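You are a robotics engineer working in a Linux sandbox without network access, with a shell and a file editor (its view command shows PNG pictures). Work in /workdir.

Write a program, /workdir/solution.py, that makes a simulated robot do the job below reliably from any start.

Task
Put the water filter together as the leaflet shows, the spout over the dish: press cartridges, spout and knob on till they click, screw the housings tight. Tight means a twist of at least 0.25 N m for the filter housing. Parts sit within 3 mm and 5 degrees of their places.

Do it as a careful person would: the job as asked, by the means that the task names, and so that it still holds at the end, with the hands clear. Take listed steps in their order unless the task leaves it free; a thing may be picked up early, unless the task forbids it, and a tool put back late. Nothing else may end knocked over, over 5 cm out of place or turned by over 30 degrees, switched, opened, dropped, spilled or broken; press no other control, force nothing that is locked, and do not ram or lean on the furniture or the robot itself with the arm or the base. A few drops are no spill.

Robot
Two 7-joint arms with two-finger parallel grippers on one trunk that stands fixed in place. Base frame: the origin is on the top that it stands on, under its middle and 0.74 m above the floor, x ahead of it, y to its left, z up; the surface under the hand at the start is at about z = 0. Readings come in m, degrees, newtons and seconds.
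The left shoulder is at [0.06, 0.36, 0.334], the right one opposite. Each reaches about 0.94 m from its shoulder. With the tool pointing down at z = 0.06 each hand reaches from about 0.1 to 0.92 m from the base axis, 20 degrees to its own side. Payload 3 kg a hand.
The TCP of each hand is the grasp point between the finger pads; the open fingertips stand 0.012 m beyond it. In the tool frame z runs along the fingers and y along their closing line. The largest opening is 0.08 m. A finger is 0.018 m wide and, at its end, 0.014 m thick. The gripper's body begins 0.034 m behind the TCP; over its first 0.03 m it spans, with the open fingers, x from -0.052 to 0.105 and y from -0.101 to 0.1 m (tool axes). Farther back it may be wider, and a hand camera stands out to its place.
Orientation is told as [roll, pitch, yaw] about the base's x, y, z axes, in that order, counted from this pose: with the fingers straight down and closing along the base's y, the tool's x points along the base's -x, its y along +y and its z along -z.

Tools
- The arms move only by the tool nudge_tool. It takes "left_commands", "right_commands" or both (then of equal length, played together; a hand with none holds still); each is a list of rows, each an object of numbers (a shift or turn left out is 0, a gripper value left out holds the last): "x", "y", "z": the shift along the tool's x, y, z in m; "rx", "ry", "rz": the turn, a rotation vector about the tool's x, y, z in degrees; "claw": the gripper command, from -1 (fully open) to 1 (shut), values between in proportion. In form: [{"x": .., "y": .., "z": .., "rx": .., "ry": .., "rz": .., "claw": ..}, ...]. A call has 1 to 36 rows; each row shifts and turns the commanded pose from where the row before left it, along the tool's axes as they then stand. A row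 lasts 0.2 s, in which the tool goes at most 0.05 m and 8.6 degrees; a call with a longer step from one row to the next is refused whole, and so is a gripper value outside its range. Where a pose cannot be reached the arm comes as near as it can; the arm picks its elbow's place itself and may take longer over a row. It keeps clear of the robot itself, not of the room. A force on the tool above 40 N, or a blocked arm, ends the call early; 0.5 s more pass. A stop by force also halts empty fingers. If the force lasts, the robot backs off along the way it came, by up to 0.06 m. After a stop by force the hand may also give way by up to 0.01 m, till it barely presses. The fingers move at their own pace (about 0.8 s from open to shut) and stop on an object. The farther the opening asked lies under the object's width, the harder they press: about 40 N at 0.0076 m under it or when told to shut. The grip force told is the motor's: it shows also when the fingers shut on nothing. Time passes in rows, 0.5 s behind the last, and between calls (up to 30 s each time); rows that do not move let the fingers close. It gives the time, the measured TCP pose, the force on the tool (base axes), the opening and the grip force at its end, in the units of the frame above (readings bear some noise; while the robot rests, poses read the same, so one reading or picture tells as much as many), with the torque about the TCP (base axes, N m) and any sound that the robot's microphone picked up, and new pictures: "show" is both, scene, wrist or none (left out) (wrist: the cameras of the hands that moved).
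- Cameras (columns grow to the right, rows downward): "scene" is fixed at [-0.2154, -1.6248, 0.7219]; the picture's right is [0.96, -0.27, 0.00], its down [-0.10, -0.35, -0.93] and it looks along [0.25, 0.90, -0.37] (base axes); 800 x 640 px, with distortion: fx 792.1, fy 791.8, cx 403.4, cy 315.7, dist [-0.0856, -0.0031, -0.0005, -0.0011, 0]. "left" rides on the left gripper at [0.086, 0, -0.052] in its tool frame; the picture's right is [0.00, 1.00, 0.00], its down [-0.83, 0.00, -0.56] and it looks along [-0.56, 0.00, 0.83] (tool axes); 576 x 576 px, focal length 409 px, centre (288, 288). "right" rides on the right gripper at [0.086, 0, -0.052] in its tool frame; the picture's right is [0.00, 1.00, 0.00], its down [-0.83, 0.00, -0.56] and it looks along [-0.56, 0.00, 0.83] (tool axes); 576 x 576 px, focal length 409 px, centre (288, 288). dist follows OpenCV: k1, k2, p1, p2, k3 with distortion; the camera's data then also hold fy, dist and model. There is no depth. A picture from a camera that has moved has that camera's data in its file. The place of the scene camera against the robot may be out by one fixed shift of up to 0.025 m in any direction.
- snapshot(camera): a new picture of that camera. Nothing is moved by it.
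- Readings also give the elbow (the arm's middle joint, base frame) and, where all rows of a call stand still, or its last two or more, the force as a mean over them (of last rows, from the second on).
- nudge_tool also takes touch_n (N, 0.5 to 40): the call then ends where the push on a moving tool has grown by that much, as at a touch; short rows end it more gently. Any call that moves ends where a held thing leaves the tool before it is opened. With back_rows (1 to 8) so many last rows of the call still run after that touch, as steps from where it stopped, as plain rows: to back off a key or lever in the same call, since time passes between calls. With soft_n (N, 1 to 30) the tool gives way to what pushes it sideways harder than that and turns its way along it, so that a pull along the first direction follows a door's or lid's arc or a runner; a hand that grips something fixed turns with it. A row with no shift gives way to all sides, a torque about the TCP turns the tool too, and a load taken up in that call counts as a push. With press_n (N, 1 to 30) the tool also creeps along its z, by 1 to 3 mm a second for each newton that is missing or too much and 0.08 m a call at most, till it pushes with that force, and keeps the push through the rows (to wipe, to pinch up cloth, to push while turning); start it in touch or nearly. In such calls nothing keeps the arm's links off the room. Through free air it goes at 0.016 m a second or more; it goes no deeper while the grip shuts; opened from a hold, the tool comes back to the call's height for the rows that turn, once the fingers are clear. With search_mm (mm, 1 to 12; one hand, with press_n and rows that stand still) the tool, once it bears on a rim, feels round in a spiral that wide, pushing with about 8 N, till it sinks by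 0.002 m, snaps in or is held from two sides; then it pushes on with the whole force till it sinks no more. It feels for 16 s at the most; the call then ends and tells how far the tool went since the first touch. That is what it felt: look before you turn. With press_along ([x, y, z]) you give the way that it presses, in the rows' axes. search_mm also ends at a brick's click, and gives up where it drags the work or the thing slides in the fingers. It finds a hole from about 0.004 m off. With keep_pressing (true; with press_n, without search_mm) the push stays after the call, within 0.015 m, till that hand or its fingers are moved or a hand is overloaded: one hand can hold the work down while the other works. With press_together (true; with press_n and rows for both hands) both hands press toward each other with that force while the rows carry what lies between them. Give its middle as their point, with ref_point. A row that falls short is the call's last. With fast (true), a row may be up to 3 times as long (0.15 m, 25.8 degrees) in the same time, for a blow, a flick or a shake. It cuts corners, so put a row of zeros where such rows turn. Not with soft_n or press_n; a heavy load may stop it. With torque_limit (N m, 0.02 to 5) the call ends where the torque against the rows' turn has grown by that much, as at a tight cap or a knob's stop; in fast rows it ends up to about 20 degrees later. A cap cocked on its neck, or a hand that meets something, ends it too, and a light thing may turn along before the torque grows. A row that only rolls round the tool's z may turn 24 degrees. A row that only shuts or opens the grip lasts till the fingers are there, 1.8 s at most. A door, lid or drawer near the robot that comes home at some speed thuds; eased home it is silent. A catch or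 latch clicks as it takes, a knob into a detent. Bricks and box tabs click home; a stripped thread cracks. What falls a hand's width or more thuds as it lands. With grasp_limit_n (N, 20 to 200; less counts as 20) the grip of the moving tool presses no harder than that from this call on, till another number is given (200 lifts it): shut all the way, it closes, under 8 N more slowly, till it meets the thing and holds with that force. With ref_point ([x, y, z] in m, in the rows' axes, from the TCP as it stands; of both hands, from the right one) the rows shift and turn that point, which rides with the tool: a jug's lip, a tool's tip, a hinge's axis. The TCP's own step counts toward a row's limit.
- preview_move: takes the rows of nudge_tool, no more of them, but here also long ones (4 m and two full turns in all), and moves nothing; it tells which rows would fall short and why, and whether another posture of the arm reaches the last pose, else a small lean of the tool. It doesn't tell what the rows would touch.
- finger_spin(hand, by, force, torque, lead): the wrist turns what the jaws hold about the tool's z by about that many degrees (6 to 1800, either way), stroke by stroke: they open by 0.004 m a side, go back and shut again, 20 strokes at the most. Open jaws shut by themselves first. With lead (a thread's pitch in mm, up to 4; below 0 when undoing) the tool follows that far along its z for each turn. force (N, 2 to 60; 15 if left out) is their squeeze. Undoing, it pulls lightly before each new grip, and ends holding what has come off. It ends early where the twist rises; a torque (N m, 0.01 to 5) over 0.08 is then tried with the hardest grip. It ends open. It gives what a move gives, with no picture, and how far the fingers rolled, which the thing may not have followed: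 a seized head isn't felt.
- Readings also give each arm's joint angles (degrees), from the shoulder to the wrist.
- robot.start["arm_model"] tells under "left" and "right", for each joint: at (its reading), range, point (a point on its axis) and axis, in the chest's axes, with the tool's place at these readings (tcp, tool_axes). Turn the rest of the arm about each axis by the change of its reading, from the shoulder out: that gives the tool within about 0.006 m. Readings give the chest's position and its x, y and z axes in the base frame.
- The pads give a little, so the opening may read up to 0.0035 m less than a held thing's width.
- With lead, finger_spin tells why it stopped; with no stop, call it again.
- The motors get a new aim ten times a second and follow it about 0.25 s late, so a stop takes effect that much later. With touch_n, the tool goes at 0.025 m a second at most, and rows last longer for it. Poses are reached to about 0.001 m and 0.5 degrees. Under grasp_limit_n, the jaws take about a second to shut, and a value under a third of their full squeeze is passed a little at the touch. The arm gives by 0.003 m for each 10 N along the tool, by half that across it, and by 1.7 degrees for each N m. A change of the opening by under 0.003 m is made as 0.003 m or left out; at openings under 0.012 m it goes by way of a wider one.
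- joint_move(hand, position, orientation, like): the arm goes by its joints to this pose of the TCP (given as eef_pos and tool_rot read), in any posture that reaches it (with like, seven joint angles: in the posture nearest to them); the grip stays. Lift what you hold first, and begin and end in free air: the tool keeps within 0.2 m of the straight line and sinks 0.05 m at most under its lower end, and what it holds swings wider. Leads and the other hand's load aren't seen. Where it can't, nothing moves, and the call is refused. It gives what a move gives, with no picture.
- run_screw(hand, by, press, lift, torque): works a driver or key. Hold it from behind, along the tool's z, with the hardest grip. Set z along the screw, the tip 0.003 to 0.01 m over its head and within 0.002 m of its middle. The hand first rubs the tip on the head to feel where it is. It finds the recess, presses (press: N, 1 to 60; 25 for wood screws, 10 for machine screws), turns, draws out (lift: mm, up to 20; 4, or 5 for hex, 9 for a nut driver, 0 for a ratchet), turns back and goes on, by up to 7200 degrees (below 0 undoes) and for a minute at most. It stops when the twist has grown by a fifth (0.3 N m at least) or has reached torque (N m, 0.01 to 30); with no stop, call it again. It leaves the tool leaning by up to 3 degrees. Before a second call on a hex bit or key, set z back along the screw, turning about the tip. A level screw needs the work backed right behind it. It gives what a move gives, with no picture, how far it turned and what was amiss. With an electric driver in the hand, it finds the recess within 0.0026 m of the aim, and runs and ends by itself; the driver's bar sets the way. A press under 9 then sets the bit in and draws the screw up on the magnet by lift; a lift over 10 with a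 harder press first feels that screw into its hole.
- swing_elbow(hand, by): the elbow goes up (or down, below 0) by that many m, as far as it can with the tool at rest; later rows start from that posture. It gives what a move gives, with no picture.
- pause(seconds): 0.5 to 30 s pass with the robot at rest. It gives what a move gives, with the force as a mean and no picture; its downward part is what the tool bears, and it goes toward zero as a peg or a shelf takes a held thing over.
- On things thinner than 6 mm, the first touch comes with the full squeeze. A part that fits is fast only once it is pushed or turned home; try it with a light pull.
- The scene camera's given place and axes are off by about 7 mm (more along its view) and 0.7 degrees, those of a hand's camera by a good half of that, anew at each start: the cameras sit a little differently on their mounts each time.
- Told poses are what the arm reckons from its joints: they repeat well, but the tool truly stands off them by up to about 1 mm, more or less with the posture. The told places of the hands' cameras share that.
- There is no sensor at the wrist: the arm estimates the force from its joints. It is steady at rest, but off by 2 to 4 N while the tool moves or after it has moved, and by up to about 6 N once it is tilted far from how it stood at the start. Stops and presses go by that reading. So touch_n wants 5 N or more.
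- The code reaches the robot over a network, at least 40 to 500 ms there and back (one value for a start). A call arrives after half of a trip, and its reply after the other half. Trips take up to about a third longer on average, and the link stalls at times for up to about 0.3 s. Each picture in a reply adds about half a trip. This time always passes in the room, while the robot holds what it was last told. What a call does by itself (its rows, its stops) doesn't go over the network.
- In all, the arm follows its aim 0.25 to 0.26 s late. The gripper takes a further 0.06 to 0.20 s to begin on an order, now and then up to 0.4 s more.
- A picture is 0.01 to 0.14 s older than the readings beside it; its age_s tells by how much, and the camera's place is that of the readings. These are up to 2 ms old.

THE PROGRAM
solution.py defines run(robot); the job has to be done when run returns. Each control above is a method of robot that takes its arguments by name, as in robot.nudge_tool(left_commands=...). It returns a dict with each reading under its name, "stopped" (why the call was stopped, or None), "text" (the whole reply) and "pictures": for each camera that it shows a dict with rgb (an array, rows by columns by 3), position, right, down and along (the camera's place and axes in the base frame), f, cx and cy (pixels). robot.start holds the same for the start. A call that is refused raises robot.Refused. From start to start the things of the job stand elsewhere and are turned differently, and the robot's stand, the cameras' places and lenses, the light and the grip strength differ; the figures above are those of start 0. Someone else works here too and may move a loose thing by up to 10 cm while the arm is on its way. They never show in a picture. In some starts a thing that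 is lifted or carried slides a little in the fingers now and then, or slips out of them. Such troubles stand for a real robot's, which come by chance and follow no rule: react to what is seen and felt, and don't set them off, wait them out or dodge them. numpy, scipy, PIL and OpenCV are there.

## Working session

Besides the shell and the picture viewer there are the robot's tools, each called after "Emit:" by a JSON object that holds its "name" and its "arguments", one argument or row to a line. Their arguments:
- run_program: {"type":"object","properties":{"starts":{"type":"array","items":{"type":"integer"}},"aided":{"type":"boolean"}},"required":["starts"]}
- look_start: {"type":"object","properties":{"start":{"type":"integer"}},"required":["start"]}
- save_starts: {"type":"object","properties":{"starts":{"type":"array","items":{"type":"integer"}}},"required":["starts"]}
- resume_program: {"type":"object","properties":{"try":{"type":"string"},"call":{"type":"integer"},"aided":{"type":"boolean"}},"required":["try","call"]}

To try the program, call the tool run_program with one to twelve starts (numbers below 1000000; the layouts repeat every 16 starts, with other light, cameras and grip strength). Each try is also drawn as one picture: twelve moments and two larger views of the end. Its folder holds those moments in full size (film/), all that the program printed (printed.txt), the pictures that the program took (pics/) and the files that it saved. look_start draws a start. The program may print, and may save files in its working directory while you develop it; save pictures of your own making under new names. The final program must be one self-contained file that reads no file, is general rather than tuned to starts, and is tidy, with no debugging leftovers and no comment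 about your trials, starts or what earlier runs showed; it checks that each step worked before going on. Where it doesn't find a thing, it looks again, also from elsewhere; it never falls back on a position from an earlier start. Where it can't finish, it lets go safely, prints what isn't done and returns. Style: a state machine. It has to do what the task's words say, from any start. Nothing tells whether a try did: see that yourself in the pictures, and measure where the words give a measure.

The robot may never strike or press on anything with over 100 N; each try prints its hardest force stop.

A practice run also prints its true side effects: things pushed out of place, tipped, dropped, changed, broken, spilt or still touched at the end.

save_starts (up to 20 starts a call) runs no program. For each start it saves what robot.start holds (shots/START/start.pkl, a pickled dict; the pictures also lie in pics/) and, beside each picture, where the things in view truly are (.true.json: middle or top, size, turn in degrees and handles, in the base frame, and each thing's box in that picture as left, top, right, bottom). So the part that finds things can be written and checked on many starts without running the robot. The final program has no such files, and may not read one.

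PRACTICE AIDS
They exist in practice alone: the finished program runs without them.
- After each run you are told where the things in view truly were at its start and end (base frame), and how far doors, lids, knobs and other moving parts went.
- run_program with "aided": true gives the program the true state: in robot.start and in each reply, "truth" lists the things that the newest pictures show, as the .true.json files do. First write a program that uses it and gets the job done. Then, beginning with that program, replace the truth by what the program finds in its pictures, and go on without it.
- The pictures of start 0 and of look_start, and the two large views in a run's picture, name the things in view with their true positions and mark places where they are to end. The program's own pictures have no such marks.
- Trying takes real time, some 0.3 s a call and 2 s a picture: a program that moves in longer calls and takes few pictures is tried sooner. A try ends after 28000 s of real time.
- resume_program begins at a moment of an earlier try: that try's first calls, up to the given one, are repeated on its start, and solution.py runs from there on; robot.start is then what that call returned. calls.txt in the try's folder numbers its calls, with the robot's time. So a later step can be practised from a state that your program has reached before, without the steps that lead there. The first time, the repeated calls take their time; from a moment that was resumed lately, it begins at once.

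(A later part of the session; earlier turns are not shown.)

```bash
cd /workdir && cat src/40_vision.py src/45_shapes.py
```

```text
# ---------------------------------------------------------------------------
# Pictures, and fitting the outlines of known shapes to their edges.
# ---------------------------------------------------------------------------
GREY = (1 / 3, 1 / 3, 1 / 3)
RIPPLE = "ripple"


class Camera:
    """A hand's camera; error is its true pose as seen from its told one."""

    MOUNT = make_pose([0.086, 0, -0.052], np.array([[0, 1, 0], [-0.8264, 0, -0.563], [-0.563, 0, 0.8264]]).T)

    def __init__(self):
        self.error = np.eye(4)
        self.calibrated = False


class View:
    """One picture of a hand's camera."""

    def __init__(self, picture, camera, tool, width):
        axes = np.array([picture["right"], picture["down"], picture["along"]]).T
        self.told = make_pose(picture["position"], Rotation.from_matrix(axes).as_matrix())
        self.camera, self.tool = camera, tool
        self.focal, self.centre = picture["f"], np.array([picture["cx"], picture["cy"]]) - 0.5
        self.rgb = np.asarray(picture["rgb"], np.uint8)
        self.size = np.array(self.rgb.shape[1::-1])
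        self.fingers = [finger.placed(tool) for finger in fingers(width)]
        self.channels, self.masks = {}, {}

    @property
    def pose(self):
        return self.told @ self.camera.error

    def project(self, points):
        local = carry(invert(self.pose), points)
        return local[..., :2] / np.maximum(local[..., 2:], 1e-3) * self.focal + self.centre

    def shows(self, points, solids):
        """Which points lie in the picture with nothing in front of them."""
        pixels, eye = self.project(points), origin(self.pose)
        shown = ((pixels > 3) & (pixels < self.size - 4)).all(-1)
        low, high = np.minimum(points.min(0), eye), np.maximum(points.max(0), eye)
        for solid in solids:
            if (solid.low < high).all() and (solid.high > low).all():
                shown &= ~solid.hides(eye, points)
        return shown & (sample(self.finger_mask, pixels) < 0.5)

    def paint(self, solids, margin=0):
        """A mask of the pixels that the solids cover."""
        mask = np.zeros(self.rgb.shape[:2], np.uint8)
        for solid in solids:
            if (carry(invert(self.pose), solid.corners)[:, 2] > 0.005).any():
                corners = np.clip(self.project(solid.corners), -3e4, 3e4)
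                cv2.fillConvexPoly(mask, cv2.convexHull(np.round(corners).astype(np.int32)), 1)
        return cv2.dilate(mask, np.ones((2 * margin + 1,) * 2, np.uint8))

    @property
    def finger_mask(self):
        margin = 15 if self.camera.calibrated else 35
        if margin not in self.masks:
            self.masks[margin] = self.paint(self.fingers, margin)
        return self.masks[margin]

    @cached_property
    def balanced(self):
        """The picture with the colour cast taken out, judged by its nearly grey pixels."""
        rgb = self.rgb.astype(np.float32)
        pixels = rgb[::6, ::6].reshape(-1, 3) + 1
        grey = pixels[(pixels.min(1) > 0.72 * pixels.max(1)) & (pixels.max(1) < 245) & (pixels.min(1) > 25)]
        cast = np.median(grey / grey.mean(1, keepdims=True), 0) if len(grey) > 50 else np.ones(3)
        return cv2.GaussianBlur(rgb / cast.astype(np.float32), (0, 0), 0.7)

    def channel(self, mix):
        if mix not in self.channels:
            self.channels[mix] = self.ripple() if mix is RIPPLE else self.balanced @ np.float32(mix)
        return self.channels[mix]

    def ripple(self):
        """From 0 on plain ground to 100 where the brightness changes within a few millimetres."""
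        grey, scale = np.log(self.channel(GREY) + 15), self.focal / max(origin(self.pose)[2], 0.2)
        change = np.abs(grey - cv2.GaussianBlur(grey, (0, 0), 0.0018 * scale))
        return 100 * ramp(cv2.GaussianBlur(change, (0, 0), 0.0012 * scale), 0.015, 0.06)


def ramp(value, low, high):
    return np.clip((value - low) / (high - low), 0, 1)


def sample(image, pixels):
    return map_coordinates(image, [pixels[..., 1], pixels[..., 0]], order=1, mode="nearest", output=np.float32)


def trace(corners, spacing, closed=True):
    """Points and directions along a polygon."""
    corners = np.asarray(corners, float)
    corners = np.vstack([corners, corners[:1]]) if closed else corners
    sides = np.diff(corners, axis=0)
    ends = np.concatenate([[0], np.cumsum(length(sides))])
    count = max(4, round(ends[-1] / spacing))
    marks = (np.arange(count) + 0.5) * ends[-1] / count
    index = np.searchsorted(ends, marks) - 1
    return corners[index] + unit(sides)[index] * (marks - ends[index])[:, None], unit(sides)[index]


def joined(traces):
    return tuple(np.vstack(column) for column in zip(*traces))


@dataclass
class Edges:
    """Where the edges of a picture lie against the expected outline."""
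    points: np.ndarray
    pulls: np.ndarray
    offsets: np.ndarray
    found: np.ndarray

    def rows(self, frame):
        """How the offsets depend on a small motion of the points, given in the frame's axes."""
        pulls = self.pulls @ frame[:3, :3]
        return np.hstack([pulls, np.cross(carry(invert(frame), self.points), pulls)])

    def weights(self, reach):
        return self.found / (1 + (self.offsets / max(0.6, reach / 4)) ** 2)


def visible_outline(view, shape, pose, solids):
    """The outline's points in view, their pixels and their outward directions in the picture."""
    points, directions = shape.outline(carry(invert(pose), origin(view.pose)[None])[0])
    points, directions = carry(pose, points), directions @ pose[:3, :3].T
    shown = view.shows(points, solids)
    points, directions = points[shown], directions[shown]
    pixels = view.project(points)
    return points, pixels, unit(view.project(points + 1e-4 * directions) - pixels)[:, ::-1] * [1, -1]


def best_slip(view, shape, pose, reach):
    """The shift of the picture that lays the most edges on the shape's outline."""
    _, pixels, normals = visible_outline(view, shape, pose, [])
    smooth = cv2.GaussianBlur(view.channel(GREY), (0, 0), 1.0)
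    slopes = np.pad(np.stack(np.gradient(smooth)[::-1], -1), [(reach, reach), (reach, reach), (0, 0)])
    votes = np.zeros((2 * reach + 1,) * 2)
    for (column, row), normal in zip(np.round(pixels).astype(int), normals):
        votes += np.minimum(np.abs(slopes[row:row + len(votes), column:column + len(votes)] @ normal), 12)
    return np.array(np.unravel_index(votes.argmax(), votes.shape))[::-1] - reach


def find_edges(view, shape, pose, solids, reach, slip=(0, 0)):
    """Searches across the shape's outline, up to reach pixels to either side."""
    points, pixels, normals = visible_outline(view, shape, pose, solids)
    steps = np.arange(-reach - 1.5, reach + 1.6, 0.5)
    along = normals[:, ::-1] * [1, -1]
    across = pixels[:, None] + slip + normals[:, None] * steps[:, None]
    image = view.channel(shape.mix)
    profiles = sum(sample(image, across + side * along[:, None]) for side in (-1.5, 0, 1.5)) / 3
    fall, steps = profiles[:, :-4] - profiles[:, 4:], steps[2:-2]
    fall = fall if shape.signed else np.abs(fall)
    best = (fall * (1 - 0.4 * (steps / steps[-1]) ** 2)).argmax(1)
    peak = fall[np.arange(len(best)), best]
    shares = np.maximum(fall - 0.7 * peak[:, None], 0) * (np.abs(steps - steps[best, None]) < 1.6)
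    offsets = (shares * steps).sum(1) / (shares.sum(1) + 1e-9) + normals @ slip
    found = np.clip(peak / shape.contrast - 0.5, 0, 1) * (best > 0) * (best < len(steps) - 1)
    pulls = np.stack([((view.project(points + 1e-5 * axis) - pixels) * normals).sum(1) / 1e-5
                      for axis in np.eye(3)], -1)
    return Edges(points, pulls, offsets, found)


def fit(shape, pose, views, solids, freedom, frame=None, search=0.006):
    """Moves the shape onto its edges in the views.

    Freedom tells how far it may shift (m) and turn (rad) along the axes of the frame.
    Returns the pose and the share of the outline in view that is borne out by edges.
    """
    frame = shift(*carry(pose, shape.middle[None])[0]) if frame is None else frame
    motion, stiffness = np.zeros(6), np.diag(1 / np.square(freedom))
    for share in (1, 0.7, 0.5, 0.3, 0.2, 0.1, 0.1):
        now = frame @ small_motion(motion) @ invert(frame) @ pose
        matrix, pull, borne, total = stiffness.copy(), -stiffness @ motion, 0, 0
        for view in views:
            scale = view.focal / length(origin(now) - origin(view.pose))
            reach = max(2.0, max(share * search, 1.5 * shape.tolerance) * scale)
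            edges = find_edges(view, shape, now, solids, reach)
            rows, weights = edges.rows(frame), edges.weights(reach) / 4
            matrix += rows.T @ (rows * weights[:, None])
            pull += rows.T @ (edges.offsets * weights)
            borne += (edges.found * (np.abs(edges.offsets) < max(1.2, shape.tolerance * scale))).sum()
            total += len(edges.points)
        motion += np.linalg.solve(matrix, pull)
    return frame @ small_motion(motion) @ invert(frame) @ pose, borne / max(total, 20)
# ---------------------------------------------------------------------------
# The things on the table. A part's frame lies in the middle of the end that
# goes down when it is fitted, with z up along its axis.
# ---------------------------------------------------------------------------
DECK, NECK_TOP = 0.030, 0.0525
NECKS = [(0.008, y) for y in (0.140, 0.055, -0.030)]
LABELS = [(-0.041, y) for _, y in NECKS]
RECESS, SPOUT_POST, KNOB_POST = (-0.021, -0.102), (0.034, -0.102), (0.020, -0.158)
UPRIGHT = np.eye(4)
MIXES = {"red": (1, -0.5, -0.5), "green": (-0.5, 1, -0.5), "blue": (-1, 0, 1), "wood": (1, 0, -1),
         "white": GREY, "black": tuple(-share for share in GREY), "busy": GREY}

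TABLE = box((-1, 2), (-2, 2), (-1, 0))
TRUNK = [post(0, 0, 0, 0.04, 0.054), box((-0.11, 0.035), (-0.035, 0.035), (0.03, 0.125)),
         rod((-0.02, 0, 0.1), (-0.18, 0, 0.8), 0.025)]
for shoulder_y in (0.36, -0.36):
    TRUNK += [post(0.06, shoulder_y, 0, 0.14, 0.075), post(0.06, shoulder_y, 0.14, 0.22, 0.062),
              post(0.06, shoulder_y, 0.22, 0.40, 0.1),
              box((-0.1, 0.07), (shoulder_y - 0.1, shoulder_y + 0.1), (0, 0.015)),
              box((-0.09, 0.06), (shoulder_y - 0.08, shoulder_y + 0.08), (0, 0.1))]


def rectangle(x, y, z, half_x, half_y):
    return [(x + i * half_x, y + j * half_y, z) for i, j in ((-1, -1), (1, -1), (1, 1), (-1, 1))]


class Shape:
    """What a thing looks like: its colour cue, its solids and the ways it can lie (pose, headings)."""

    def __init__(self, name, cue, solids, lies):
        self.name, self.cue, self.solids, self.lies = name, cue, solids, lies
        self.mix, self.signed = MIXES[cue], cue != "busy"
        self.contrast, self.tolerance = 6 if cue in ("black", "busy") else 10, 0.0006
        corners = np.vstack([solid.corners for solid in solids])
        self.middle = (corners.min(0) + corners.max(0)) / 2


class Fixture(Shape):
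    """A shape whose outline is a fixed set of lines."""

    def __init__(self, name, cue, solids, headings, lines, inside, outside):
        super().__init__(name, cue, solids, [(UPRIGHT, headings)])
        self.signed, self.lines = False, joined(lines)
        self.inside, self.outside = joined(inside)[0], joined(outside)[0]

    def probes(self, lie):
        """Points that bear the shape's cue, and points round it that don't."""
        return self.inside, self.outside

    def outline(self, eye):
        return self.lines


class Round(Shape):
    """A turned shape. Its profile runs in (radius, z) from the inside of its foot outward, up and inward."""

    def __init__(self, name, cue, profile, rolls=True, plate=None):
        self.profile, self.plate = np.array(profile, float), plate
        self.radius, self.height = self.profile.max(0).tolist()
        self.flipped = shift(z=self.height) @ turn(0, 180)
        self.lying = shift(z=self.radius) @ turn(1, 90) @ shift(z=-self.height / 2)
        super().__init__(name, cue, [post(0, 0, 0, self.height, self.radius)],
                         [(UPRIGHT, [0])] + [(self.lying, range(0, 180, 10))] * rolls)
        size = min(self.radius, self.height / 2)
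        spread = circle(0, 0, 0, self.radius - size, 1 if size == self.radius else 24)
        levels = np.linspace(size, self.height - size, 1 + math.ceil((self.height - 2 * size) / size * 1.5))
        self.balls = np.array([(x, y, z, size) for x, y, _ in spread for z in levels])

    def leaning(self, degrees):
        """The pose in which it leans by that much on one of its rims."""
        pose = turn(1, degrees)
        return moved(pose, -carry(pose, self.solids[0].corners)[:, 2].min() * UP)

    def probes(self, lie):
        floor = lie[2, 3] - (self.radius if lie[2, 2] < 0.5 else 0)
        if lie[2, 2] < 0.5:
            inside = [trace(rectangle(0, 0, self.radius, self.height / 2 - 0.004, self.radius * share), 0.008)
                      for share in (0.2, 0.75)]
            outside = [trace(rectangle(0, 0, self.radius, self.height / 2 + 0.009, self.radius + 0.007), 0.008)]
        elif self.profile[0, 0] > 0:
            inside = [trace(circle(0, 0, self.height, self.radius - 0.0025), 0.006)]
            outside = [trace(circle(0, 0, self.height, self.radius + step), 0.01) for step in (-0.013, 0.008)]
        else:
            inside = [trace(circle(0, 0, z, self.radius * share), 0.008)
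                      for z, share in ((self.height, 0.3), (self.height, 0.75), (self.height / 2, 0.6))]
            outside = [trace(circle(0, 0, self.height, self.radius + 0.008), 0.008)]
        return joined(inside)[0] + floor * UP, joined(outside)[0] + floor * UP

    def outline(self, eye):
        """The rims and flanks that part the faces turned to the eye from the others."""
        out = circle(0, 0, 0, 1, max(24, round(1600 * self.radius)))
        radii, heights = self.profile.T
        facing = ((out @ eye - radii[:-1, None]) * np.diff(heights)[:, None]
                  - ((eye[2] - heights[:-1]) * np.diff(radii))[:, None]) > 0
        lines = [(out * self.plate + UP * self.height, np.cross(UP, out))] * 2 if self.plate and eye[2] > self.height else []
        for i in range(int(radii[0] == 0), len(facing)):
            if min(heights[i], self.height - heights[i]) < 0.003:
                way = facing[i - 1].astype(int) - facing[i]
                lines.append(((out * radii[i] + UP * heights[i])[way != 0], (np.cross(UP, out) * way[:, None])[way != 0]))
            if heights[i + 1] - heights[i] > 0.004 and np.hypot(*eye[:2]) > radii[i] * 1.05:
                for side in (1, -1):
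                    angle = math.atan2(eye[1], eye[0]) + side * math.acos(radii[i] / np.hypot(*eye[:2]))
                    ends = [(radii[i] * math.cos(angle), radii[i] * math.sin(angle), z) for z in heights[i:i + 2]]
                    lines.append(trace(ends[::-side], 0.003, closed=False))
        return joined(lines)


class Spout(Shape):
    """A collar and a bent tube; the hook points along -x."""

    def __init__(self):
        self.radius, self.height, self.gauge = 0.013, 0.15, 0.004
        bend = np.radians(np.arange(0, 181, 30))
        arc = np.stack([0.028 * (np.cos(bend) - 1), 0 * bend, 0.118 + 0.028 * np.sin(bend)], -1)
        self.spine = np.vstack([[0, 0, 0.04], arc, [-0.056, 0, 0.108]])
        self.collar = Round("collar", "busy", [(0, 0), (self.radius, 0), (self.radius, 0.04), (0, 0.04)])
        self.halo = Round("collar", "busy", [(0, -0.001), (0.0142, -0.001), (0.0142, 0.041), (0, 0.041)])
        fine = np.radians(np.arange(0, 181, 5))
        self.tube = trace(np.vstack([self.spine[0], np.stack(
            [0.028 * (np.cos(fine) - 1), 0 * fine, 0.118 + 0.028 * np.sin(fine)], -1), self.spine[-1]]), 0.003, False)
        lying = [shift(-0.075, 0, 0.013) @ turn(1, 93.6) @ turn(2, side) for side in (90, -90)]
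        super().__init__("spout", "busy", self.collar.solids + [rod(a, b, 0.0045) for a, b in zip(self.spine, self.spine[1:])],
                         [(lie, range(0, 360, 5)) for lie in lying] + [(UPRIGHT, range(0, 360, 15))])
        self.mix, self.signed, self.tolerance = RIPPLE, True, 0.002
        self.balls = np.vstack([self.collar.balls, np.insert(self.tube[0][::3], 3, self.gauge, 1)])

    def probes(self, lie):
        points, along = (column[::3] for column in self.tube)
        across = np.cross(along, [0, 1, 0]) if lie[2, 2] < 0.5 else np.array([0, 1, 0])
        collar = np.array([(x, 0, z) for x in (-0.007, 0.007) for z in (0.005, 0.015, 0.025, 0.035)])
        outside = [points + 0.013 * across, points - 0.013 * across, collar * [3.2, 1, 1]]
        return carry(lie, np.vstack([points, collar])), carry(lie, np.vstack(outside))

    def outline(self, eye):
        points, along = self.tube
        across = unit(np.cross(along, eye - points)) * (self.gauge + 0.0018)
        clear = np.abs((unit(eye - points) * along).sum(1)) < 0.93
        return joined([self.halo.outline(eye)] + [((points + side * across)[clear], -side * along[clear]) for side in (1, -1)])


def on_leaflet(*spots):
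    """Points of the leaflet's slanted face, given across it and up it."""
    return [(up * 0.5, across, up * 0.866) for across, up in spots]


BASE = Fixture(
    "base", "white",
    [box((-0.058, 0.058), (-0.185, 0.185), (0, DECK)), box((-0.013, 0.013), (-0.208, 0.208), (0, 0.007)),
     post(*SPOUT_POST, DECK, 0.0503, 0.006), post(*KNOB_POST, DECK, 0.044, 0.005)]
    + [post(*neck, DECK, NECK_TOP, 0.0235) for neck in NECKS],
    range(-60, 61, 2),
    [trace(rectangle(0, 0, DECK, 0.058, 0.185), 0.008), trace(circle(*RECESS, DECK, 0.0293, 72), 0.006)]
    + [trace(rectangle(*label, DECK, 0.0097, 0.025), 0.006) for label in LABELS]
    + [trace(circle(*neck, NECK_TOP, 0.020, 72), 0.005) for neck in NECKS],
    [trace(rectangle(0, 0, DECK, 0.05, 0.177), 0.03)], [trace(rectangle(0, 0, DECK, 0.07, 0.2), 0.03)])
RULES = ([trace(on_leaflet((-0.202, up), (0.202, up)), 0.012, False) for up in (0.001, 0.010, 0.097, 0.185)]
         + [trace(on_leaflet((y, 0.010), (y, 0.185)), 0.012, False) for y in (-0.21, -0.202, -0.0675, 0.0675, 0.202, 0.21)])
LEAFLET = Fixture(
    "leaflet", "busy", [Solid([(x, y, z) for y in (-0.21, 0.21) for x, z in ((0, 0), (0.153, 0.265), (0.193, 0))])],
    range(-45, 46, 1), RULES, RULES + [trace(on_leaflet((-0.19, 0.045), (0.19, 0.045)), 0.012, False)],
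    [trace([(-0.014, -0.21, 0), (-0.014, 0.21, 0)], 0.012, False)]
    + [trace(on_leaflet((y, 0), (y, 0.15)), 0.012, False) for y in (-0.225, 0.225)])
REST = Fixture(
    "spout rest", "wood", [box((-0.045, 0.045), (-0.035, 0.035), (0, 0.008)), box((-0.025, 0.025), (-0.006, 0.006), (0, 0.028))],
    range(0, 180, 6), [trace(rectangle(0, 0, 0.008, 0.045, 0.035), 0.005)],
    [trace(rectangle(0, 0, 0.008, 0.04, 0.03), 0.01)], [trace(rectangle(0, 0, 0.008, 0.051, 0.041), 0.01)])

RING = Round("seal ring", "red", [(0.0245, 0), (0.0295, 0), (0.0295, 0.008), (0.0245, 0.008), (0.0245, 0)], rolls=False)
CARTRIDGES = [Round(f"{colour} cartridge", colour, [(0, 0), (0.017, 0), (0.017, 0.085), (0, 0.085)])
              for colour in ("white", "black", "green")]
HOUSING = Round("housing", "blue", [(0, 0), (0.028, 0), (0.028, 0.016), (0.027, 0.017), (0.027, 0.089), (0.028, 0.090),
                                    (0.028, 0.096), (0.026, 0.098), (0, 0.098)])
DISH = Round("dish", "busy", [(0, 0), (0.028, 0), (0.028, 0.019), (0.027, 0.02), (0, 0.02)], plate=0.0253)
KNOB = Round("knob", "blue", [(0, 0), (0.0145, 0), (0.0145, 0.024), (0.0125, 0.026), (0, 0.026)])
SPOUT = Spout()
```

```bash
cd /workdir && cat src/50_finding.py src/55_world.py
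```

```text
# ---------------------------------------------------------------------------
# Finding things.
# ---------------------------------------------------------------------------
def brightness(view, hidden):
    """How much brighter each pixel is than the table round it, as a logarithm."""
    grey = view.channel(GREY)
    table = np.where(hidden, np.median(grey[~hidden]) if not hidden.all() else 128, grey)
    small = cv2.resize(np.clip(table, 0, 255).astype(np.uint8), None, fx=0.125, fy=0.125, interpolation=cv2.INTER_AREA)
    window = 2 * int(np.clip(0.012 * view.focal / origin(view.pose)[2], 8, 30)) + 1
    around = cv2.medianBlur(np.pad(small, window, "reflect"), window)[window:-window, window:-window]
    return np.log((grey + 8) / (cv2.resize(around.astype(np.float32), grey.shape[::-1]) + 8))


def cue_map(view, cue, hidden):
    """How much each pixel looks like a thing of the given look, from 0 to 1."""
    red, green, blue = np.moveaxis(view.balanced / (view.channel(GREY)[..., None] + 10), -1, 0)
    tint = np.maximum(np.maximum(red, green), blue) - np.minimum(np.minimum(red, green), blue)
    if cue == "red":
        return ramp(red - np.maximum(green, blue), 0.3, 0.6)
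    if cue == "green":
        return ramp(green - np.maximum(red, blue), 0.12, 0.3)
    if cue == "blue":
        return ramp(blue - red, 0.25, 0.45) * ramp(blue - green, 0.05, 0.15)
    if cue == "wood":
        return ramp(green - blue, 0.12, 0.25) * ramp(red - green, 0.6, 0.45) * ramp(red - green, 0, 0.1)
    plain = ramp(tint, 0.4, 0.25)
    if cue == "white":
        return ramp(brightness(view, hidden), 0.15, 0.35) * plain
    if cue == "black":
        return ramp(brightness(view, hidden), -0.2, -0.5) * plain
    return view.channel(RIPPLE) / 100 * plain


class Search:
    """Looks for shapes over a part of the table, leaving out the pixels of solids that are known."""

    def __init__(self, views, solids, low, high, cell=0.003):
        self.views, self.cell = views, cell
        self.xs, self.ys = (np.arange(a, b, cell, dtype=np.float32) for a, b in zip(low, high))
        self.hidden = [(view.paint(solids, 3) | view.finger_mask) > 0 for view in views]
        self.cues, self.layers = {}, {}

    def cue(self, name):
        if name not in self.cues:
            self.cues[name] = [cue_map(view, name, hidden).astype(np.float32)
                               for view, hidden in zip(self.views, self.hidden)]
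        return self.cues[name]

    def layer(self, name, height):
        """A map of the level plane at that height: how well the views agree that the look is there."""
        if (name, height) not in self.layers:
            total = 0
            plane = np.array([[0, self.cell, self.xs[0]], [self.cell, 0, self.ys[0]], [0, 0, height], [0, 0, 1]])
            for view, image, hidden in zip(self.views, self.cue(name), self.hidden):
                lens = np.array([[view.focal, 0, view.centre[0]], [0, view.focal, view.centre[1]], [0, 0, 1]])
                warp = lens @ invert(view.pose)[:3] @ plane
                pair = cv2.warpPerspective(np.dstack([image * ~hidden, ~hidden]), warp, (len(self.ys), len(self.xs)),
                                           flags=cv2.INTER_LINEAR | cv2.WARP_INVERSE_MAP)
                depth = warp[2, 0] * np.arange(len(self.ys)) + warp[2, 1] * np.arange(len(self.xs))[:, None] + warp[2, 2]
                total = total + pair * (depth > 0.03)[..., None]
            self.layers[name, height] = np.pad(total[..., 0] / (total[..., 1] + 0.1), self.border)
        return self.layers[name, height]

    @property
    def border(self):
        return int(0.36 / self.cell)

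    def guesses(self, shape, lie, headings, count):
        """The best places for the shape lying this way, as (score, pose)."""
        inside, outside = shape.probes(lie)
        weights = np.repeat(np.float32([1 / len(inside), -1 / len(outside)]), [len(inside), len(outside)])
        points = np.vstack([inside, outside])
        layers = [self.layer(shape.cue, round(z / 0.008) * 0.008) for z in points[:, 2]]
        best = np.full((len(self.xs), len(self.ys)), -1, np.float32)
        best_heading = np.zeros_like(best)
        for heading in headings:
            score = np.zeros_like(best)
            cells = np.round(carry(turn(2, heading), points)[:, :2] / self.cell).astype(int) + self.border
            for layer, (i, j), weight in zip(layers, cells, weights):
                score += weight * layer[i:i + len(self.xs), j:j + len(self.ys)]
            best_heading[score > best] = heading
            best = np.maximum(best, score)
        found = []
        for _ in range(count):
            i, j = np.unravel_index(best.argmax(), best.shape)
            found.append((float(best[i, j]), shift(float(self.xs[i]), float(self.ys[j])) @ turn(2, best_heading[i, j]) @ lie))
            cv2.circle(best, (int(j), int(i)), int(0.025 / self.cell), -1, -1)
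        return found


def calibrate(views, base, solids):
    """Fits the base's pose and the cameras' errors to the base's edges. Returns the pose and the share borne out."""
    cameras = list({view.camera: None for view in views})
    rough = not all(camera.calibrated for camera in cameras)
    freedom = np.array([0.1, 0.1, 1e-5, 1e-5, 1e-5, 0.3] + ([0.005] * 3 + [0.01] * 3) * len(cameras))
    motion, start = np.zeros(len(freedom)), base
    for k, camera in enumerate(cameras, 1):
        motion[6 * k:6 * k + 6] = [*origin(camera.error), *turn_between(np.eye(4), camera.error)]
    for reach in (40, 40, 12, 5, 3, 2, 2) if rough else (10, 6, 4, 3, 2, 2):
        matrix = np.diag(1 / freedom ** 2)
        pull, borne, total = -matrix @ motion, 0, 0
        blockers = solids + [solid.placed(base) for solid in BASE.solids]
        for view in views:
            slip = best_slip(view, BASE, base, reach) if reach > 10 else np.zeros(2)
            edges = find_edges(view, BASE, base, blockers, 4 if reach > 10 else reach, slip)
            if len(edges.points) < (110 if reach > 10 else 40):
                continue
            k = cameras.index(view.camera) + 1
            rows = np.zeros((len(edges.points), len(motion)))
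            rows[:, :6], rows[:, 6 * k:6 * k + 6] = edges.rows(base), -edges.rows(view.pose)
            weights = edges.weights(reach) / (4 if reach <= 10 else 100)
            matrix += rows.T @ (rows * weights[:, None])
            pull += rows.T @ (edges.offsets * weights)
            borne, total = borne + (edges.found * (np.abs(edges.offsets) < 1.2)).sum(), total + len(edges.points)
        motion += np.linalg.solve(matrix, pull)
        base = start @ small_motion(motion[:6])
        for k, camera in enumerate(cameras, 1):
            camera.error = small_motion(motion[6 * k:6 * k + 6])
    for camera in cameras:
        camera.calibrated = True
    return base, borne / max(total, 100)
# ---------------------------------------------------------------------------
# What is known of the table.
# ---------------------------------------------------------------------------
ON_ITS_SUPPORT = (0.01, 0.01, 1e-5, 1e-4, 1e-4, 0.3)
ANY_WAY = (0.01, 0.01, 0.008, 0.2, 0.2, 0.3)


@dataclass(eq=False)
class Seat:
    """A part's place on the base. It is lowered from hover above the height where it is let go."""
    step: int
    shape: Shape
    place: tuple
    hover: float = 0.035
    let_go: float = 0.0


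def seats(cartridges):
    """The seats in the leaflet's order, given the cartridge for each neck."""
    return ([Seat(1, RING, (*neck, DECK), 0.03, 0.0195) for neck in NECKS]
            + [Seat(2, shape, (*neck, DECK), 0.04) for shape, neck in zip(cartridges, NECKS)]
            + [Seat(3, HOUSING, (*neck, 0.038), 0.095) for neck in NECKS]
            + [Seat(4, DISH, (*RECESS, 0.022), 0.045), Seat(5, SPOUT, (*SPOUT_POST, DECK), 0.04),
               Seat(6, KNOB, (*KNOB_POST, DECK))])


def respun(pose):
    """A round part's pose, turned about its axis so that its -x points up as far as it can."""
    return pose if abs(pose[2, 2]) > 0.95 else pose @ spin(2, math.atan2(-pose[2, 1], -pose[2, 0]))


class Thing:
    """Its pose is None while it isn't known where it is; seat is set once it is fitted."""

    def __init__(self, shape):
        self.shape, self.seat, self.set_aside = shape, None, 0
        self.put(None)

    def put(self, pose):
        self.pose = pose
        self.solids = [] if pose is None else [solid.placed(pose) for solid in self.shape.solids]

    @property
    def middle(self):
        return carry(self.pose, self.shape.middle[None])[0]


def surface(view, shape, pose, solids, heights):
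    """The colours on the flank of a round part at these heights, or None where they aren't in view."""
    eye = carry(invert(pose), origin(view.pose)[None])[0]
    z, angle = grid(heights, math.atan2(eye[1], eye[0]) + np.radians(np.arange(-45, 46, 1.5)))
    points = carry(pose, np.stack([shape.radius * np.cos(angle), shape.radius * np.sin(angle), z], -1))
    if np.hypot(*eye[:2]) < 0.55 * length(eye - shape.middle) or not view.shows(points, solids).all():
        return None
    colours = np.stack([sample(view.balanced[..., i], view.project(points)) for i in range(3)], -1)
    return np.log(colours + 10).reshape(len(heights), -1, 3).mean(0)


def band_evidence(view, shape, pose, solids):
    """Above zero where the wide band, which marks the open end, is at the foot."""
    zone = np.arange(0.011, 0.015 if shape is HOUSING else 0.0175, 0.001)
    strips = [surface(view, shape, pose, solids, heights)
              for heights in (zone, zone + 0.012, shape.height - zone, shape.height - zone - 0.012)]
    if any(strip is None for strip in strips):
        return 0.0
    if shape is HOUSING:
        foot, head = ((a - b).mean(0) @ shape.mix for a, b in (strips[:2], strips[2:]))
        return float(np.clip((foot - head) / 0.1, -1, 1))
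    ribs = [strip.mean(1) - cv2.GaussianBlur(strip.mean(1), (1, 0), 0, sigmaY=4).ravel() for strip in strips]
    foot, head = (((a - b) ** 2).mean() for a, b in (ribs[:2], ribs[2:]))
    return float((foot - head) / (foot + head + 2e-5))


def face_evidence(view, shape, pose, solids):
    """Above zero where the end face in view looks as it should: slots in a dish's head, a hole in the others' foot."""
    eye = carry(invert(pose), origin(view.pose)[None])[0]
    head = eye[2] > 0
    spots = np.vstack([circle(0, 0, shape.height * head, shape.radius * share, 16) for share in (0.1, 0.2, 0.55, 0.65)])
    points = carry(pose, spots)
    if unit(eye - spots[0])[2] * (1 if head else -1) < 0.5 or not view.shows(points, solids).all():
        return 0.0
    grey = np.log(sample(view.channel(GREY), view.project(points)) + 10)
    marked = grey.std() / 0.06 if shape is DISH else (grey[32:].mean() - grey[:32].mean()) / 0.1
    return float(np.clip(marked - 1, -1, 1)) * (1 if head == (shape is DISH) else -1)


class World:
    def __init__(self):
        self.base, self.leaflet, self.rest = Thing(BASE), Thing(LEAFLET), Thing(REST)
        self.parts = [Thing(shape) for shape in [RING] * 3 + [HOUSING] * 3 + [KNOB] + CARTRIDGES + [DISH, SPOUT]]
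        self.things = [self.base, self.leaflet, self.rest] + self.parts
        self.seats = seats(CARTRIDGES)

    def solids(self, *without):
        return TRUNK + [solid for thing in self.things if thing not in without for solid in thing.solids]

    def bounds(self):
        """The table, and the neighbouring work place, whose things aren't looked at."""
        if self.base.pose is None:
            return [TABLE]
        return [TABLE, box((-0.1, 1), self.base.middle[1] + np.array([0.68, 2]), (0, 0.3))]

    def loose(self):
        return [part for part in self.parts if part.seat is None and part.pose is not None]

    def open_seats(self):
        return [seat for seat in self.seats if all(part.seat is not seat for part in self.parts)]

    def seats_for(self, part):
        """The open seats that take the part, the nearest first."""
        return sorted((seat for seat in self.open_seats() if seat.shape is part.shape),
                      key=lambda seat: length(origin(self.seat_pose(seat)) - part.middle))

    def seat_pose(self, seat):
        return self.base.pose @ shift(*seat.place)

    def due(self):
        """The loose parts of the first step that isn't finished."""
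        step = self.open_seats()[0].step
        return [part for part in self.loose() if self.seats_for(part)[0].step == step]

    def ghosts(self, part):
        """The solids of all parts that may be fitted before this one, at their seats."""
        last = self.seats_for(part)[0].step if part else self.seats[-1].step
        return [solid.placed(self.seat_pose(seat)) for seat in self.open_seats()
                if seat.step <= last and not (part and self.seats_for(part) == [seat]) for solid in seat.shape.solids]

    def fit(self, thing, pose, views, freedom=ON_ITS_SUPPORT, search=0.006):
        """Fits the thing to the nearest views that show it. Returns the pose and the share borne out."""
        others = self.solids(thing)
        corners = carry(pose, np.vstack([solid.corners for solid in thing.shape.solids]))
        worth = [view.shows(corners, []).mean() / length(origin(view.pose) - corners.mean(0)) for view in views]
        best = [views[i] for i in np.argsort(worth)[::-1][:6] if worth[i] > 0]
        return fit(thing.shape, pose, best, others, freedom, search=search)

    def overlap(self, part, pose):
        """How deep the part would stand in other things."""
        return -clearance(self.solids(part) + [TABLE], carry_balls(pose, part.shape.balls)).min()

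    def settle(self, thing, pose, views):
        """Fits the thing flat on its support; where it can't lie so, or hardly looks so, also raised and leaning."""
        flat, support = self.fit(thing, pose, views)
        if thing not in self.parts or (support > 0.6 and self.overlap(thing, flat) < 0.004):
            return flat, support
        free, better = max((self.fit(thing, moved(flat, rise * UP), views, ANY_WAY) for rise in (0, 0.006)), key=lambda found: found[1])
        sunk = max(0, -clearance([TABLE], carry_balls(free, thing.shape.balls)).min())
        return (moved(free, sunk * UP), better) if better > support + 0.03 else (flat, support)

    def orient(self, part, views):
        """Turns the model of a round part end for end where the pictures show it so. Returns the evidence."""
        if part.shape in (RING, SPOUT):
            return 1.0
        tests = [band_evidence] * (part.shape.height > 0.05) + [face_evidence] * (part.shape is not HOUSING)
        others = self.solids(part)
        votes = [(test(view, part.shape, part.pose, others), length(origin(view.pose) - part.middle))
                 for view in views for test in tests]
        evidence = sum(vote * (0.4 / distance) ** 2 for vote, distance in votes)
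        if evidence < -0.2:
            part.put(part.pose @ part.shape.flipped)
        return evidence

    def search(self, views):
        """Looks for the things whose place isn't known."""
        for thing in self.things[1:]:
            for height in (0, DECK) if thing in self.parts else (0,):
                if thing.pose is None:
                    self.look_for(thing, views, height)

    def look_for(self, thing, views, height):
        low, high = ((-0.08, -0.2), (0.08, 0.2)) if height else ((-0.45, -0.5), (0.36, 0.62))
        hiding = self.solids(self.base) if height else self.solids()
        if thing.shape is SPOUT:
            hiding = [solid for solid in hiding if solid.high[2] > 0.012]
        search = Search(views, hiding, origin(self.base.pose)[:2] + low, origin(self.base.pose)[:2] + high)
        guesses = [guess for lie, headings in thing.shape.lies
                   for guess in search.guesses(thing.shape, shift(z=height) @ lie, headings, 3)
                   if thing not in self.parts or self.overlap(thing, guess[1]) < 0.014]
        guesses.sort(key=lambda guess: -guess[0])
        found = []
        for score, pose in guesses[:4]:
            if score > max(0.3, guesses[0][0] - 0.2):
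                pose, support = self.settle(thing, pose, views)
                found.append((score + support / 2, support, pose))
        if found:
            _, support, pose = max(found, key=lambda entry: entry[0])
            if not height: thing.debug = [(round(f[0] - f[1] / 2, 2), round(f[1], 2)) for f in found]
            if support > 0.35:
                thing.put(pose)
```

```bash
cd /workdir && cat src/60_arm.py src/62_routes.py src/64_grips.py
```

```text
# ---------------------------------------------------------------------------
# One arm: its body, its readings and its moves.
# ---------------------------------------------------------------------------
class Halt(Exception):
    """A move didn't go as planned; the text tells how."""


PALM = np.vstack([
    balls_at((-0.012, 0.012), np.linspace(-0.095, 0.095, 11), -0.042, 0.011),
    balls_at(0, np.linspace(-0.08, 0.08, 5), -0.075, 0.031), balls_at(0, (-0.065, 0.065), -0.128, 0.034),
    [(-0.04, 0, -0.064, 0.022), (0.094, 0, -0.064, 0.026), (0.06, 0, -0.08, 0.015)],
    balls_at(0, 0, (-0.13, -0.17, -0.21, -0.25), 0.05)])
FINGER_BALLS = np.vstack([
    balls_at((-0.008, 0.008), (0.001, 0.013), 0.011, 0.001), balls_at((-0.004, 0.004), (0.005, 0.009), 0.006, 0.005),
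    [(0, 0.007, -0.003, 0.009), (0, 0.01, -0.014, 0.01), (0, 0.014, -0.026, 0.013)]])
LINK_BALLS = {
    2: np.array([(0, 0, -0.1, 0.065), (0.0825, 0.055, 0, 0.065)]),
    3: np.array([(0, 0, 0.05, 0.065), (-0.0825, 0.09, 0, 0.065)]),
    4: np.array([(0, 0, -0.23, 0.065), (0, 0.05, -0.16, 0.05), (0, 0.08, -0.08, 0.04), (0, 0.07, 0, 0.055)]),
    5: np.array([(0, 0, 0, 0.058), (0.05, 0.01, 0, 0.055)])}


def hand_balls(width):
    finger = FINGER_BALLS + [0, width / 2, 0, 0]
    return np.vstack([finger, finger * [1, -1, 1, 1], PALM])


class Arm:
    def __init__(self, robot, hand):
        self.robot, self.hand, self.side = robot, hand, 1 if hand == "left" else -1
        self.chain = Chain(robot.start["arm_model"][hand], np.array(robot.start["chest position"]))
        self.camera = Camera()
        self.park = shift(0.25, 0.72 * self.side, 0.46) @ turn(2, 50 * self.side) @ TOOL_DOWN
        self.read(robot.start)

    def read(self, reply):
        rotation = Rotation.from_euler("xyz", reply[f"{self.hand}_tool_rot"], degrees=True).as_matrix()
        self.pose = make_pose(reply[f"{self.hand}_eef_pos"], rotation) @ TOOL_DOWN
        self.posture = self.chain.posture(np.array(reply[f"{self.hand}_joint angles"]))
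        self.width = reply[f"{self.hand}_width"]
        return reply

    def link_balls(self, postures):
        frames = self.chain.frames(postures)
        return np.concatenate([carry_balls(frames[..., i, :, :], balls) for i, balls in LINK_BALLS.items()], -2)

    def rows(self, poses):
        steps = invert(np.concatenate([self.pose[None], poses[:-1]])) @ poses
        numbers = np.hstack([origin(steps), np.degrees(turn_between(np.eye(4), steps))])
        return [dict(zip(("x", "y", "z", "rx", "ry", "rz"), row)) for row in numbers.tolist()]

    def nudge(self, rows, **options):
        return self.read(self.robot.nudge_tool(**{f"{self.hand}_commands": rows}, **options))

    def in_reach(self, poses):
        """Asks the robot whether the arm can follow the poses without meeting its own body."""
        marks = np.unique(np.linspace(0, len(poses) - 1, 24).round().astype(int))
        reply = self.robot.preview_move(**{f"{self.hand}_commands": self.rows(poses[marks])})
        return "every row is in reach" in reply["text"]

    def travel(self, poses):
        rows = self.rows(poses) + [{}, {}]
        for first in range(0, len(rows), 36):
            reply = self.nudge(rows[first:first + 36])
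            if reply["stopped"]:
                raise Halt(reply["stopped"])
        if length(origin(self.pose) - origin(poses[-1])) > 0.012 or length(turn_between(self.pose, poses[-1])) > 0.06:
            raise Halt("the arm fell short")

    def go(self, pose, step=0.03):
        self.travel(line(self.pose, pose, step))

    def rise(self, height):
        self.go(moved(self.pose, height * UP))

    def hop(self, pose, posture):
        """Changes to another posture, high above the table."""
        angles = Rotation.from_matrix((pose @ TOOL_DOWN)[:3, :3]).as_euler("xyz", degrees=True)
        reply = self.read(self.robot.joint_move(hand=self.hand, position=origin(pose).tolist(), orientation=angles.tolist(),
                                                like=self.chain.readings(posture).tolist()))
        if reply["stopped"]:
            raise Halt(reply["stopped"])

    def feel(self, pose, step=0.01, force=7):
        """Moves to the pose or until the hand meets something. Returns how far it fell short."""
        step = max(step, length(origin(pose) - origin(self.pose)) / 30)
        self.nudge(self.rows(line(self.pose, pose, step)), touch_n=force)
        return float(length(origin(pose) - origin(self.pose)))

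    def press(self, force, **options):
        """Presses straight down. Returns the robot's report."""
        return self.nudge([{}] * 8, press_n=force, press_along=(-UP @ self.pose[:3, :3]).tolist(), **options)["text"]

    def grip(self, width):
        self.nudge([{"claw": float(np.clip(1 - width / 0.04, -1, 1))}, {}])

    def look(self):
        picture = self.robot.snapshot(camera=self.hand)["pictures"][self.hand]
        return View(picture, self.camera, self.pose, self.width)
# ---------------------------------------------------------------------------
# Routes: up, round the shoulder and down again, as low as is safe.
# ---------------------------------------------------------------------------
LEVELS = (0.0, 0.16, 0.24, 0.33, 0.43)


@dataclass
class Route:
    """Legs are rows of poses. A posture between two legs is taken by a move of the joints."""
    legs: list
    posture: np.ndarray
    cost: float
    hop: np.ndarray = None


def raised(pose, level):
    return moved(pose, max(0.0, level - pose[2, 3]) * UP)


def heading_and_lean(pose):
    rotation = Rotation.from_matrix((pose @ TOOL_DOWN)[:3, :3])
    heading = 2 * math.atan2(*rotation.as_quat()[2:])
    return heading, (Rotation.from_rotvec(-heading * UP) * rotation).as_rotvec()


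def arc(start, end, centre, swing, count):
    """Poses that go round the centre while the tool's heading changes by the swing."""
    share = np.linspace(0, 1, count + 1)[1:]
    first, last = (complex(*(origin(pose) - centre)[:2]) for pose in (start, end))
    flat = (abs(first) + share * (abs(last) - abs(first))) * np.exp(1j * (np.angle(first) + share * np.angle(last / first)))
    (heading, lean), (_, last_lean) = heading_and_lean(start), heading_and_lean(end)
    leans = make_pose(np.zeros((count, 3)), Rotation.from_rotvec(lean + share[:, None] * (last_lean - lean)).as_matrix())
    return (shift(centre[0] + flat.real, centre[1] + flat.imag, start[2, 3] + share * (end[2, 3] - start[2, 3]))
            @ spin(2, heading + share * swing) @ leans @ TOOL_DOWN)


def straight(start, end, count):
    return moved(start, np.linspace(0, 1, count + 1)[1:, None] * (origin(end) - origin(start)))


def thinned(start, poses):
    """As few of the poses as the longest rows allow."""
    kept = [start]
    for pose, following in zip(poses, poses[1:]):
        if length(origin(following) - origin(kept[-1])) > 0.046 or length(turn_between(kept[-1], following)) > 0.14:
            kept.append(pose)
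    return polyline(kept + [poses[-1]], 0.047, 8.2)


def follow_clear(arm, posture, paths, balls, solids, margins):
    """Follows each path from the posture. Returns the last postures and whether the arm stays clear and in range."""
    postures = arm.chain.follow(np.broadcast_to(posture, paths.shape[:-3] + (7,)), paths)
    slack = arm.chain.slack(postures).min(-1)
    good = (slack > min(3.0, arm.chain.slack(np.asarray(posture)).min() - 1)) & (postures[..., 3].max(-1) < -0.5)
    if good.any():
        body = np.concatenate([carry_balls(paths[good], balls), arm.link_balls(postures[good])], -2)
        good[good] = (clearance(solids, body).min(-1) > margins).all(-1)
    return postures[..., -1, :], good


def find_route(arm, start, posture, entry, end, balls, solids):
    """A way from the start to the entry from which the arm can go on straight to the end, or None."""
    swing = wrap(heading_and_lean(entry)[0] - heading_and_lean(start)[0])
    first_gap = clearance(solids, np.vstack([carry_balls(start, balls), arm.link_balls(posture)])).min()
    lowest = min(start[2, 3], entry[2, 3])
    levels = [level for level in LEVELS if level == 0 or level > lowest]
    for swing in (swing, swing - math.copysign(2 * np.pi, swing)):
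        count = 3 + math.ceil(max(abs(swing) / 0.12, length(origin(entry) - origin(start)) / 0.025,
                                  length(turn_between(start, entry)) / 0.1))
        paths = np.stack([np.concatenate([
            straight(start, raised(start, level), 7),
            arc(raised(start, level), raised(entry, level), arm.chain.shoulder, swing, count),
            straight(raised(entry, level), entry, 7), straight(entry, end, 3)]) for level in levels])
        margins = np.repeat([min(first_gap, 0) - 0.002, 0.012, 0, -1], [7, count, 7, 3])
        postures, good = follow_clear(arm, posture, paths, balls, solids, margins)
        costs = np.where(good, arm.chain.strain(postures) + 2 * np.array(levels) + 0.15 * abs(swing), np.inf)
        best = costs.argmin()
        if np.isfinite(costs[best]):
            corners = [start, *paths[best, [6, 6 + count]]]
            legs = [thinned(corner, leg) for corner, leg in zip(corners, np.split(paths[best, :-3], [7, 7 + count]))]
            return Route([np.concatenate(legs)], postures[best], costs[best])
    return None


def find_hop(arm, start, posture, entry, end, balls, solids):
    """A way that takes the best posture for the end high above the table, or None."""
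    leaving, coming = raised(start, LEVELS[-1]), raised(entry, LEVELS[-1])
    first_gap = clearance(solids, np.vstack([carry_balls(start, balls), arm.link_balls(posture)])).min()
    if not follow_clear(arm, posture, straight(start, leaving, 10)[None], balls, solids, min(first_gap, 0) - 0.002)[1][0]:
        return None
    postures = arm.chain.solve(end)
    strains = arm.chain.strain(postures)
    best = np.argsort(strains)[:min(8, np.isfinite(strains).sum())]
    if not len(best):
        return None
    back = np.concatenate([straight(end, entry, 3), straight(entry, coming, 10)])
    tops, good = follow_clear(arm, postures[best], np.stack([back] * len(best)), balls, solids, np.repeat([-1, 0], [3, 10]))
    if not good.any():
        return None
    i = good.argmax()
    return Route([line(start, leaving, 0.045), line(coming, entry, 0.045)], postures[best[i]], strains[best[i]] + 2.0, tops[i])
# ---------------------------------------------------------------------------
# The ways to hold each part.
# ---------------------------------------------------------------------------
@dataclass(eq=False)
class Grip:
    """The tool's pose in the part's frame and the width it holds; fits tells that the part can be fitted so."""
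    tool: np.ndarray
    width: float
    cost: float
    fits: bool = False

    @property
    def openings(self):
        return min(self.width + 0.022, 0.08), self.width + 0.009


def both_ways(place, tilt, width, cost, fits=False, azimuth=0):
    """Two grips at a place, the hand leaning by the tilt toward -x, with the camera toward the foot or away from it."""
    tool = turn(2, azimuth) @ shift(*place) @ turn(1, -tilt) @ TOOL_DOWN
    return [Grip(tool, width, cost, fits), Grip(tool @ turn(2, 180), width, cost + 0.3 * (tilt > 40), fits)]


def side_grips(shape, heights, tilts, width, lift=0.002, cost=0.0, azimuth=0):
    """Grips across a lying part that leave the palm clear of it; the first height and tilt are the best."""
    grips = [grip for i, z in enumerate(heights) for tilt in tilts for grip in both_ways(
        (-lift, 0, z), tilt, width, cost + 0.15 * i + abs(tilt - tilts[0]) / 120, azimuth=azimuth)]
    return [grip for grip in grips if clearance(shape.solids, carry_balls(grip.tool, PALM)).min() > -0.002]


def grips_for(shape):
    if shape is RING:
        return [grip for tilt in (0, 12, -12)
                for grip in both_ways((0, 0.0265, 0.016 + abs(tilt) / 8000), tilt, 0.005, abs(tilt) / 10, True)]
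    if shape is SPOUT:
        grips = both_ways((-0.002, 0, 0.125), 0, 0.008, 0, True)
        for azimuth in (90, -90):
            grips += side_grips(shape, [0.02], (90, 110, 70), 0.026, 0.003, 1.0, azimuth)
            for lift in (0.002, 0.0075, 0.0095):
                grips += side_grips(shape, (0.09, 0.105, 0.072, 0.054), (80, 70, 90), 0.008, lift, 40 * lift, azimuth)
        return grips
    width, top = 2 * shape.radius, shape.height
    if shape in (DISH, KNOB):
        low = 0.0215 if shape is DISH else 0.017
        grips = [grip for tilt in (0, 10, 20, 32) for grip in both_ways((0, 0, low + tilt / 8000), tilt, width, tilt / 30, True)]
        return grips + side_grips(shape, [top / 2], (90, 70, 110, 45, 135), width, 0.003, 1.0) + [
            Grip(shape.flipped @ grip.tool, width, grip.cost + 1) for grip in grips]
    if shape is HOUSING:
        grips = both_ways((0, 0, top - 0.006), 0, width - 0.001, 0, True)[:1]
    else:
        grips = (both_ways((0, 0, top - 0.0335), 0, width, 0, True)[:1] + both_ways((0, 0, top - 0.018), 0, width, 1.5, True)[:1]
                 + both_ways((0, 0, top - 0.018), 20, width, 2, True))
    heights = (top - 0.016, top - 0.03, top / 2, 0.03, 0.016)
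    return grips + side_grips(shape, heights, (48, 60, 75, 90, 105, 120, 132), width)


GRIPS = {shape: grips_for(shape) for shape in [RING, HOUSING, DISH, SPOUT, KNOB] + CARTRIDGES}
```

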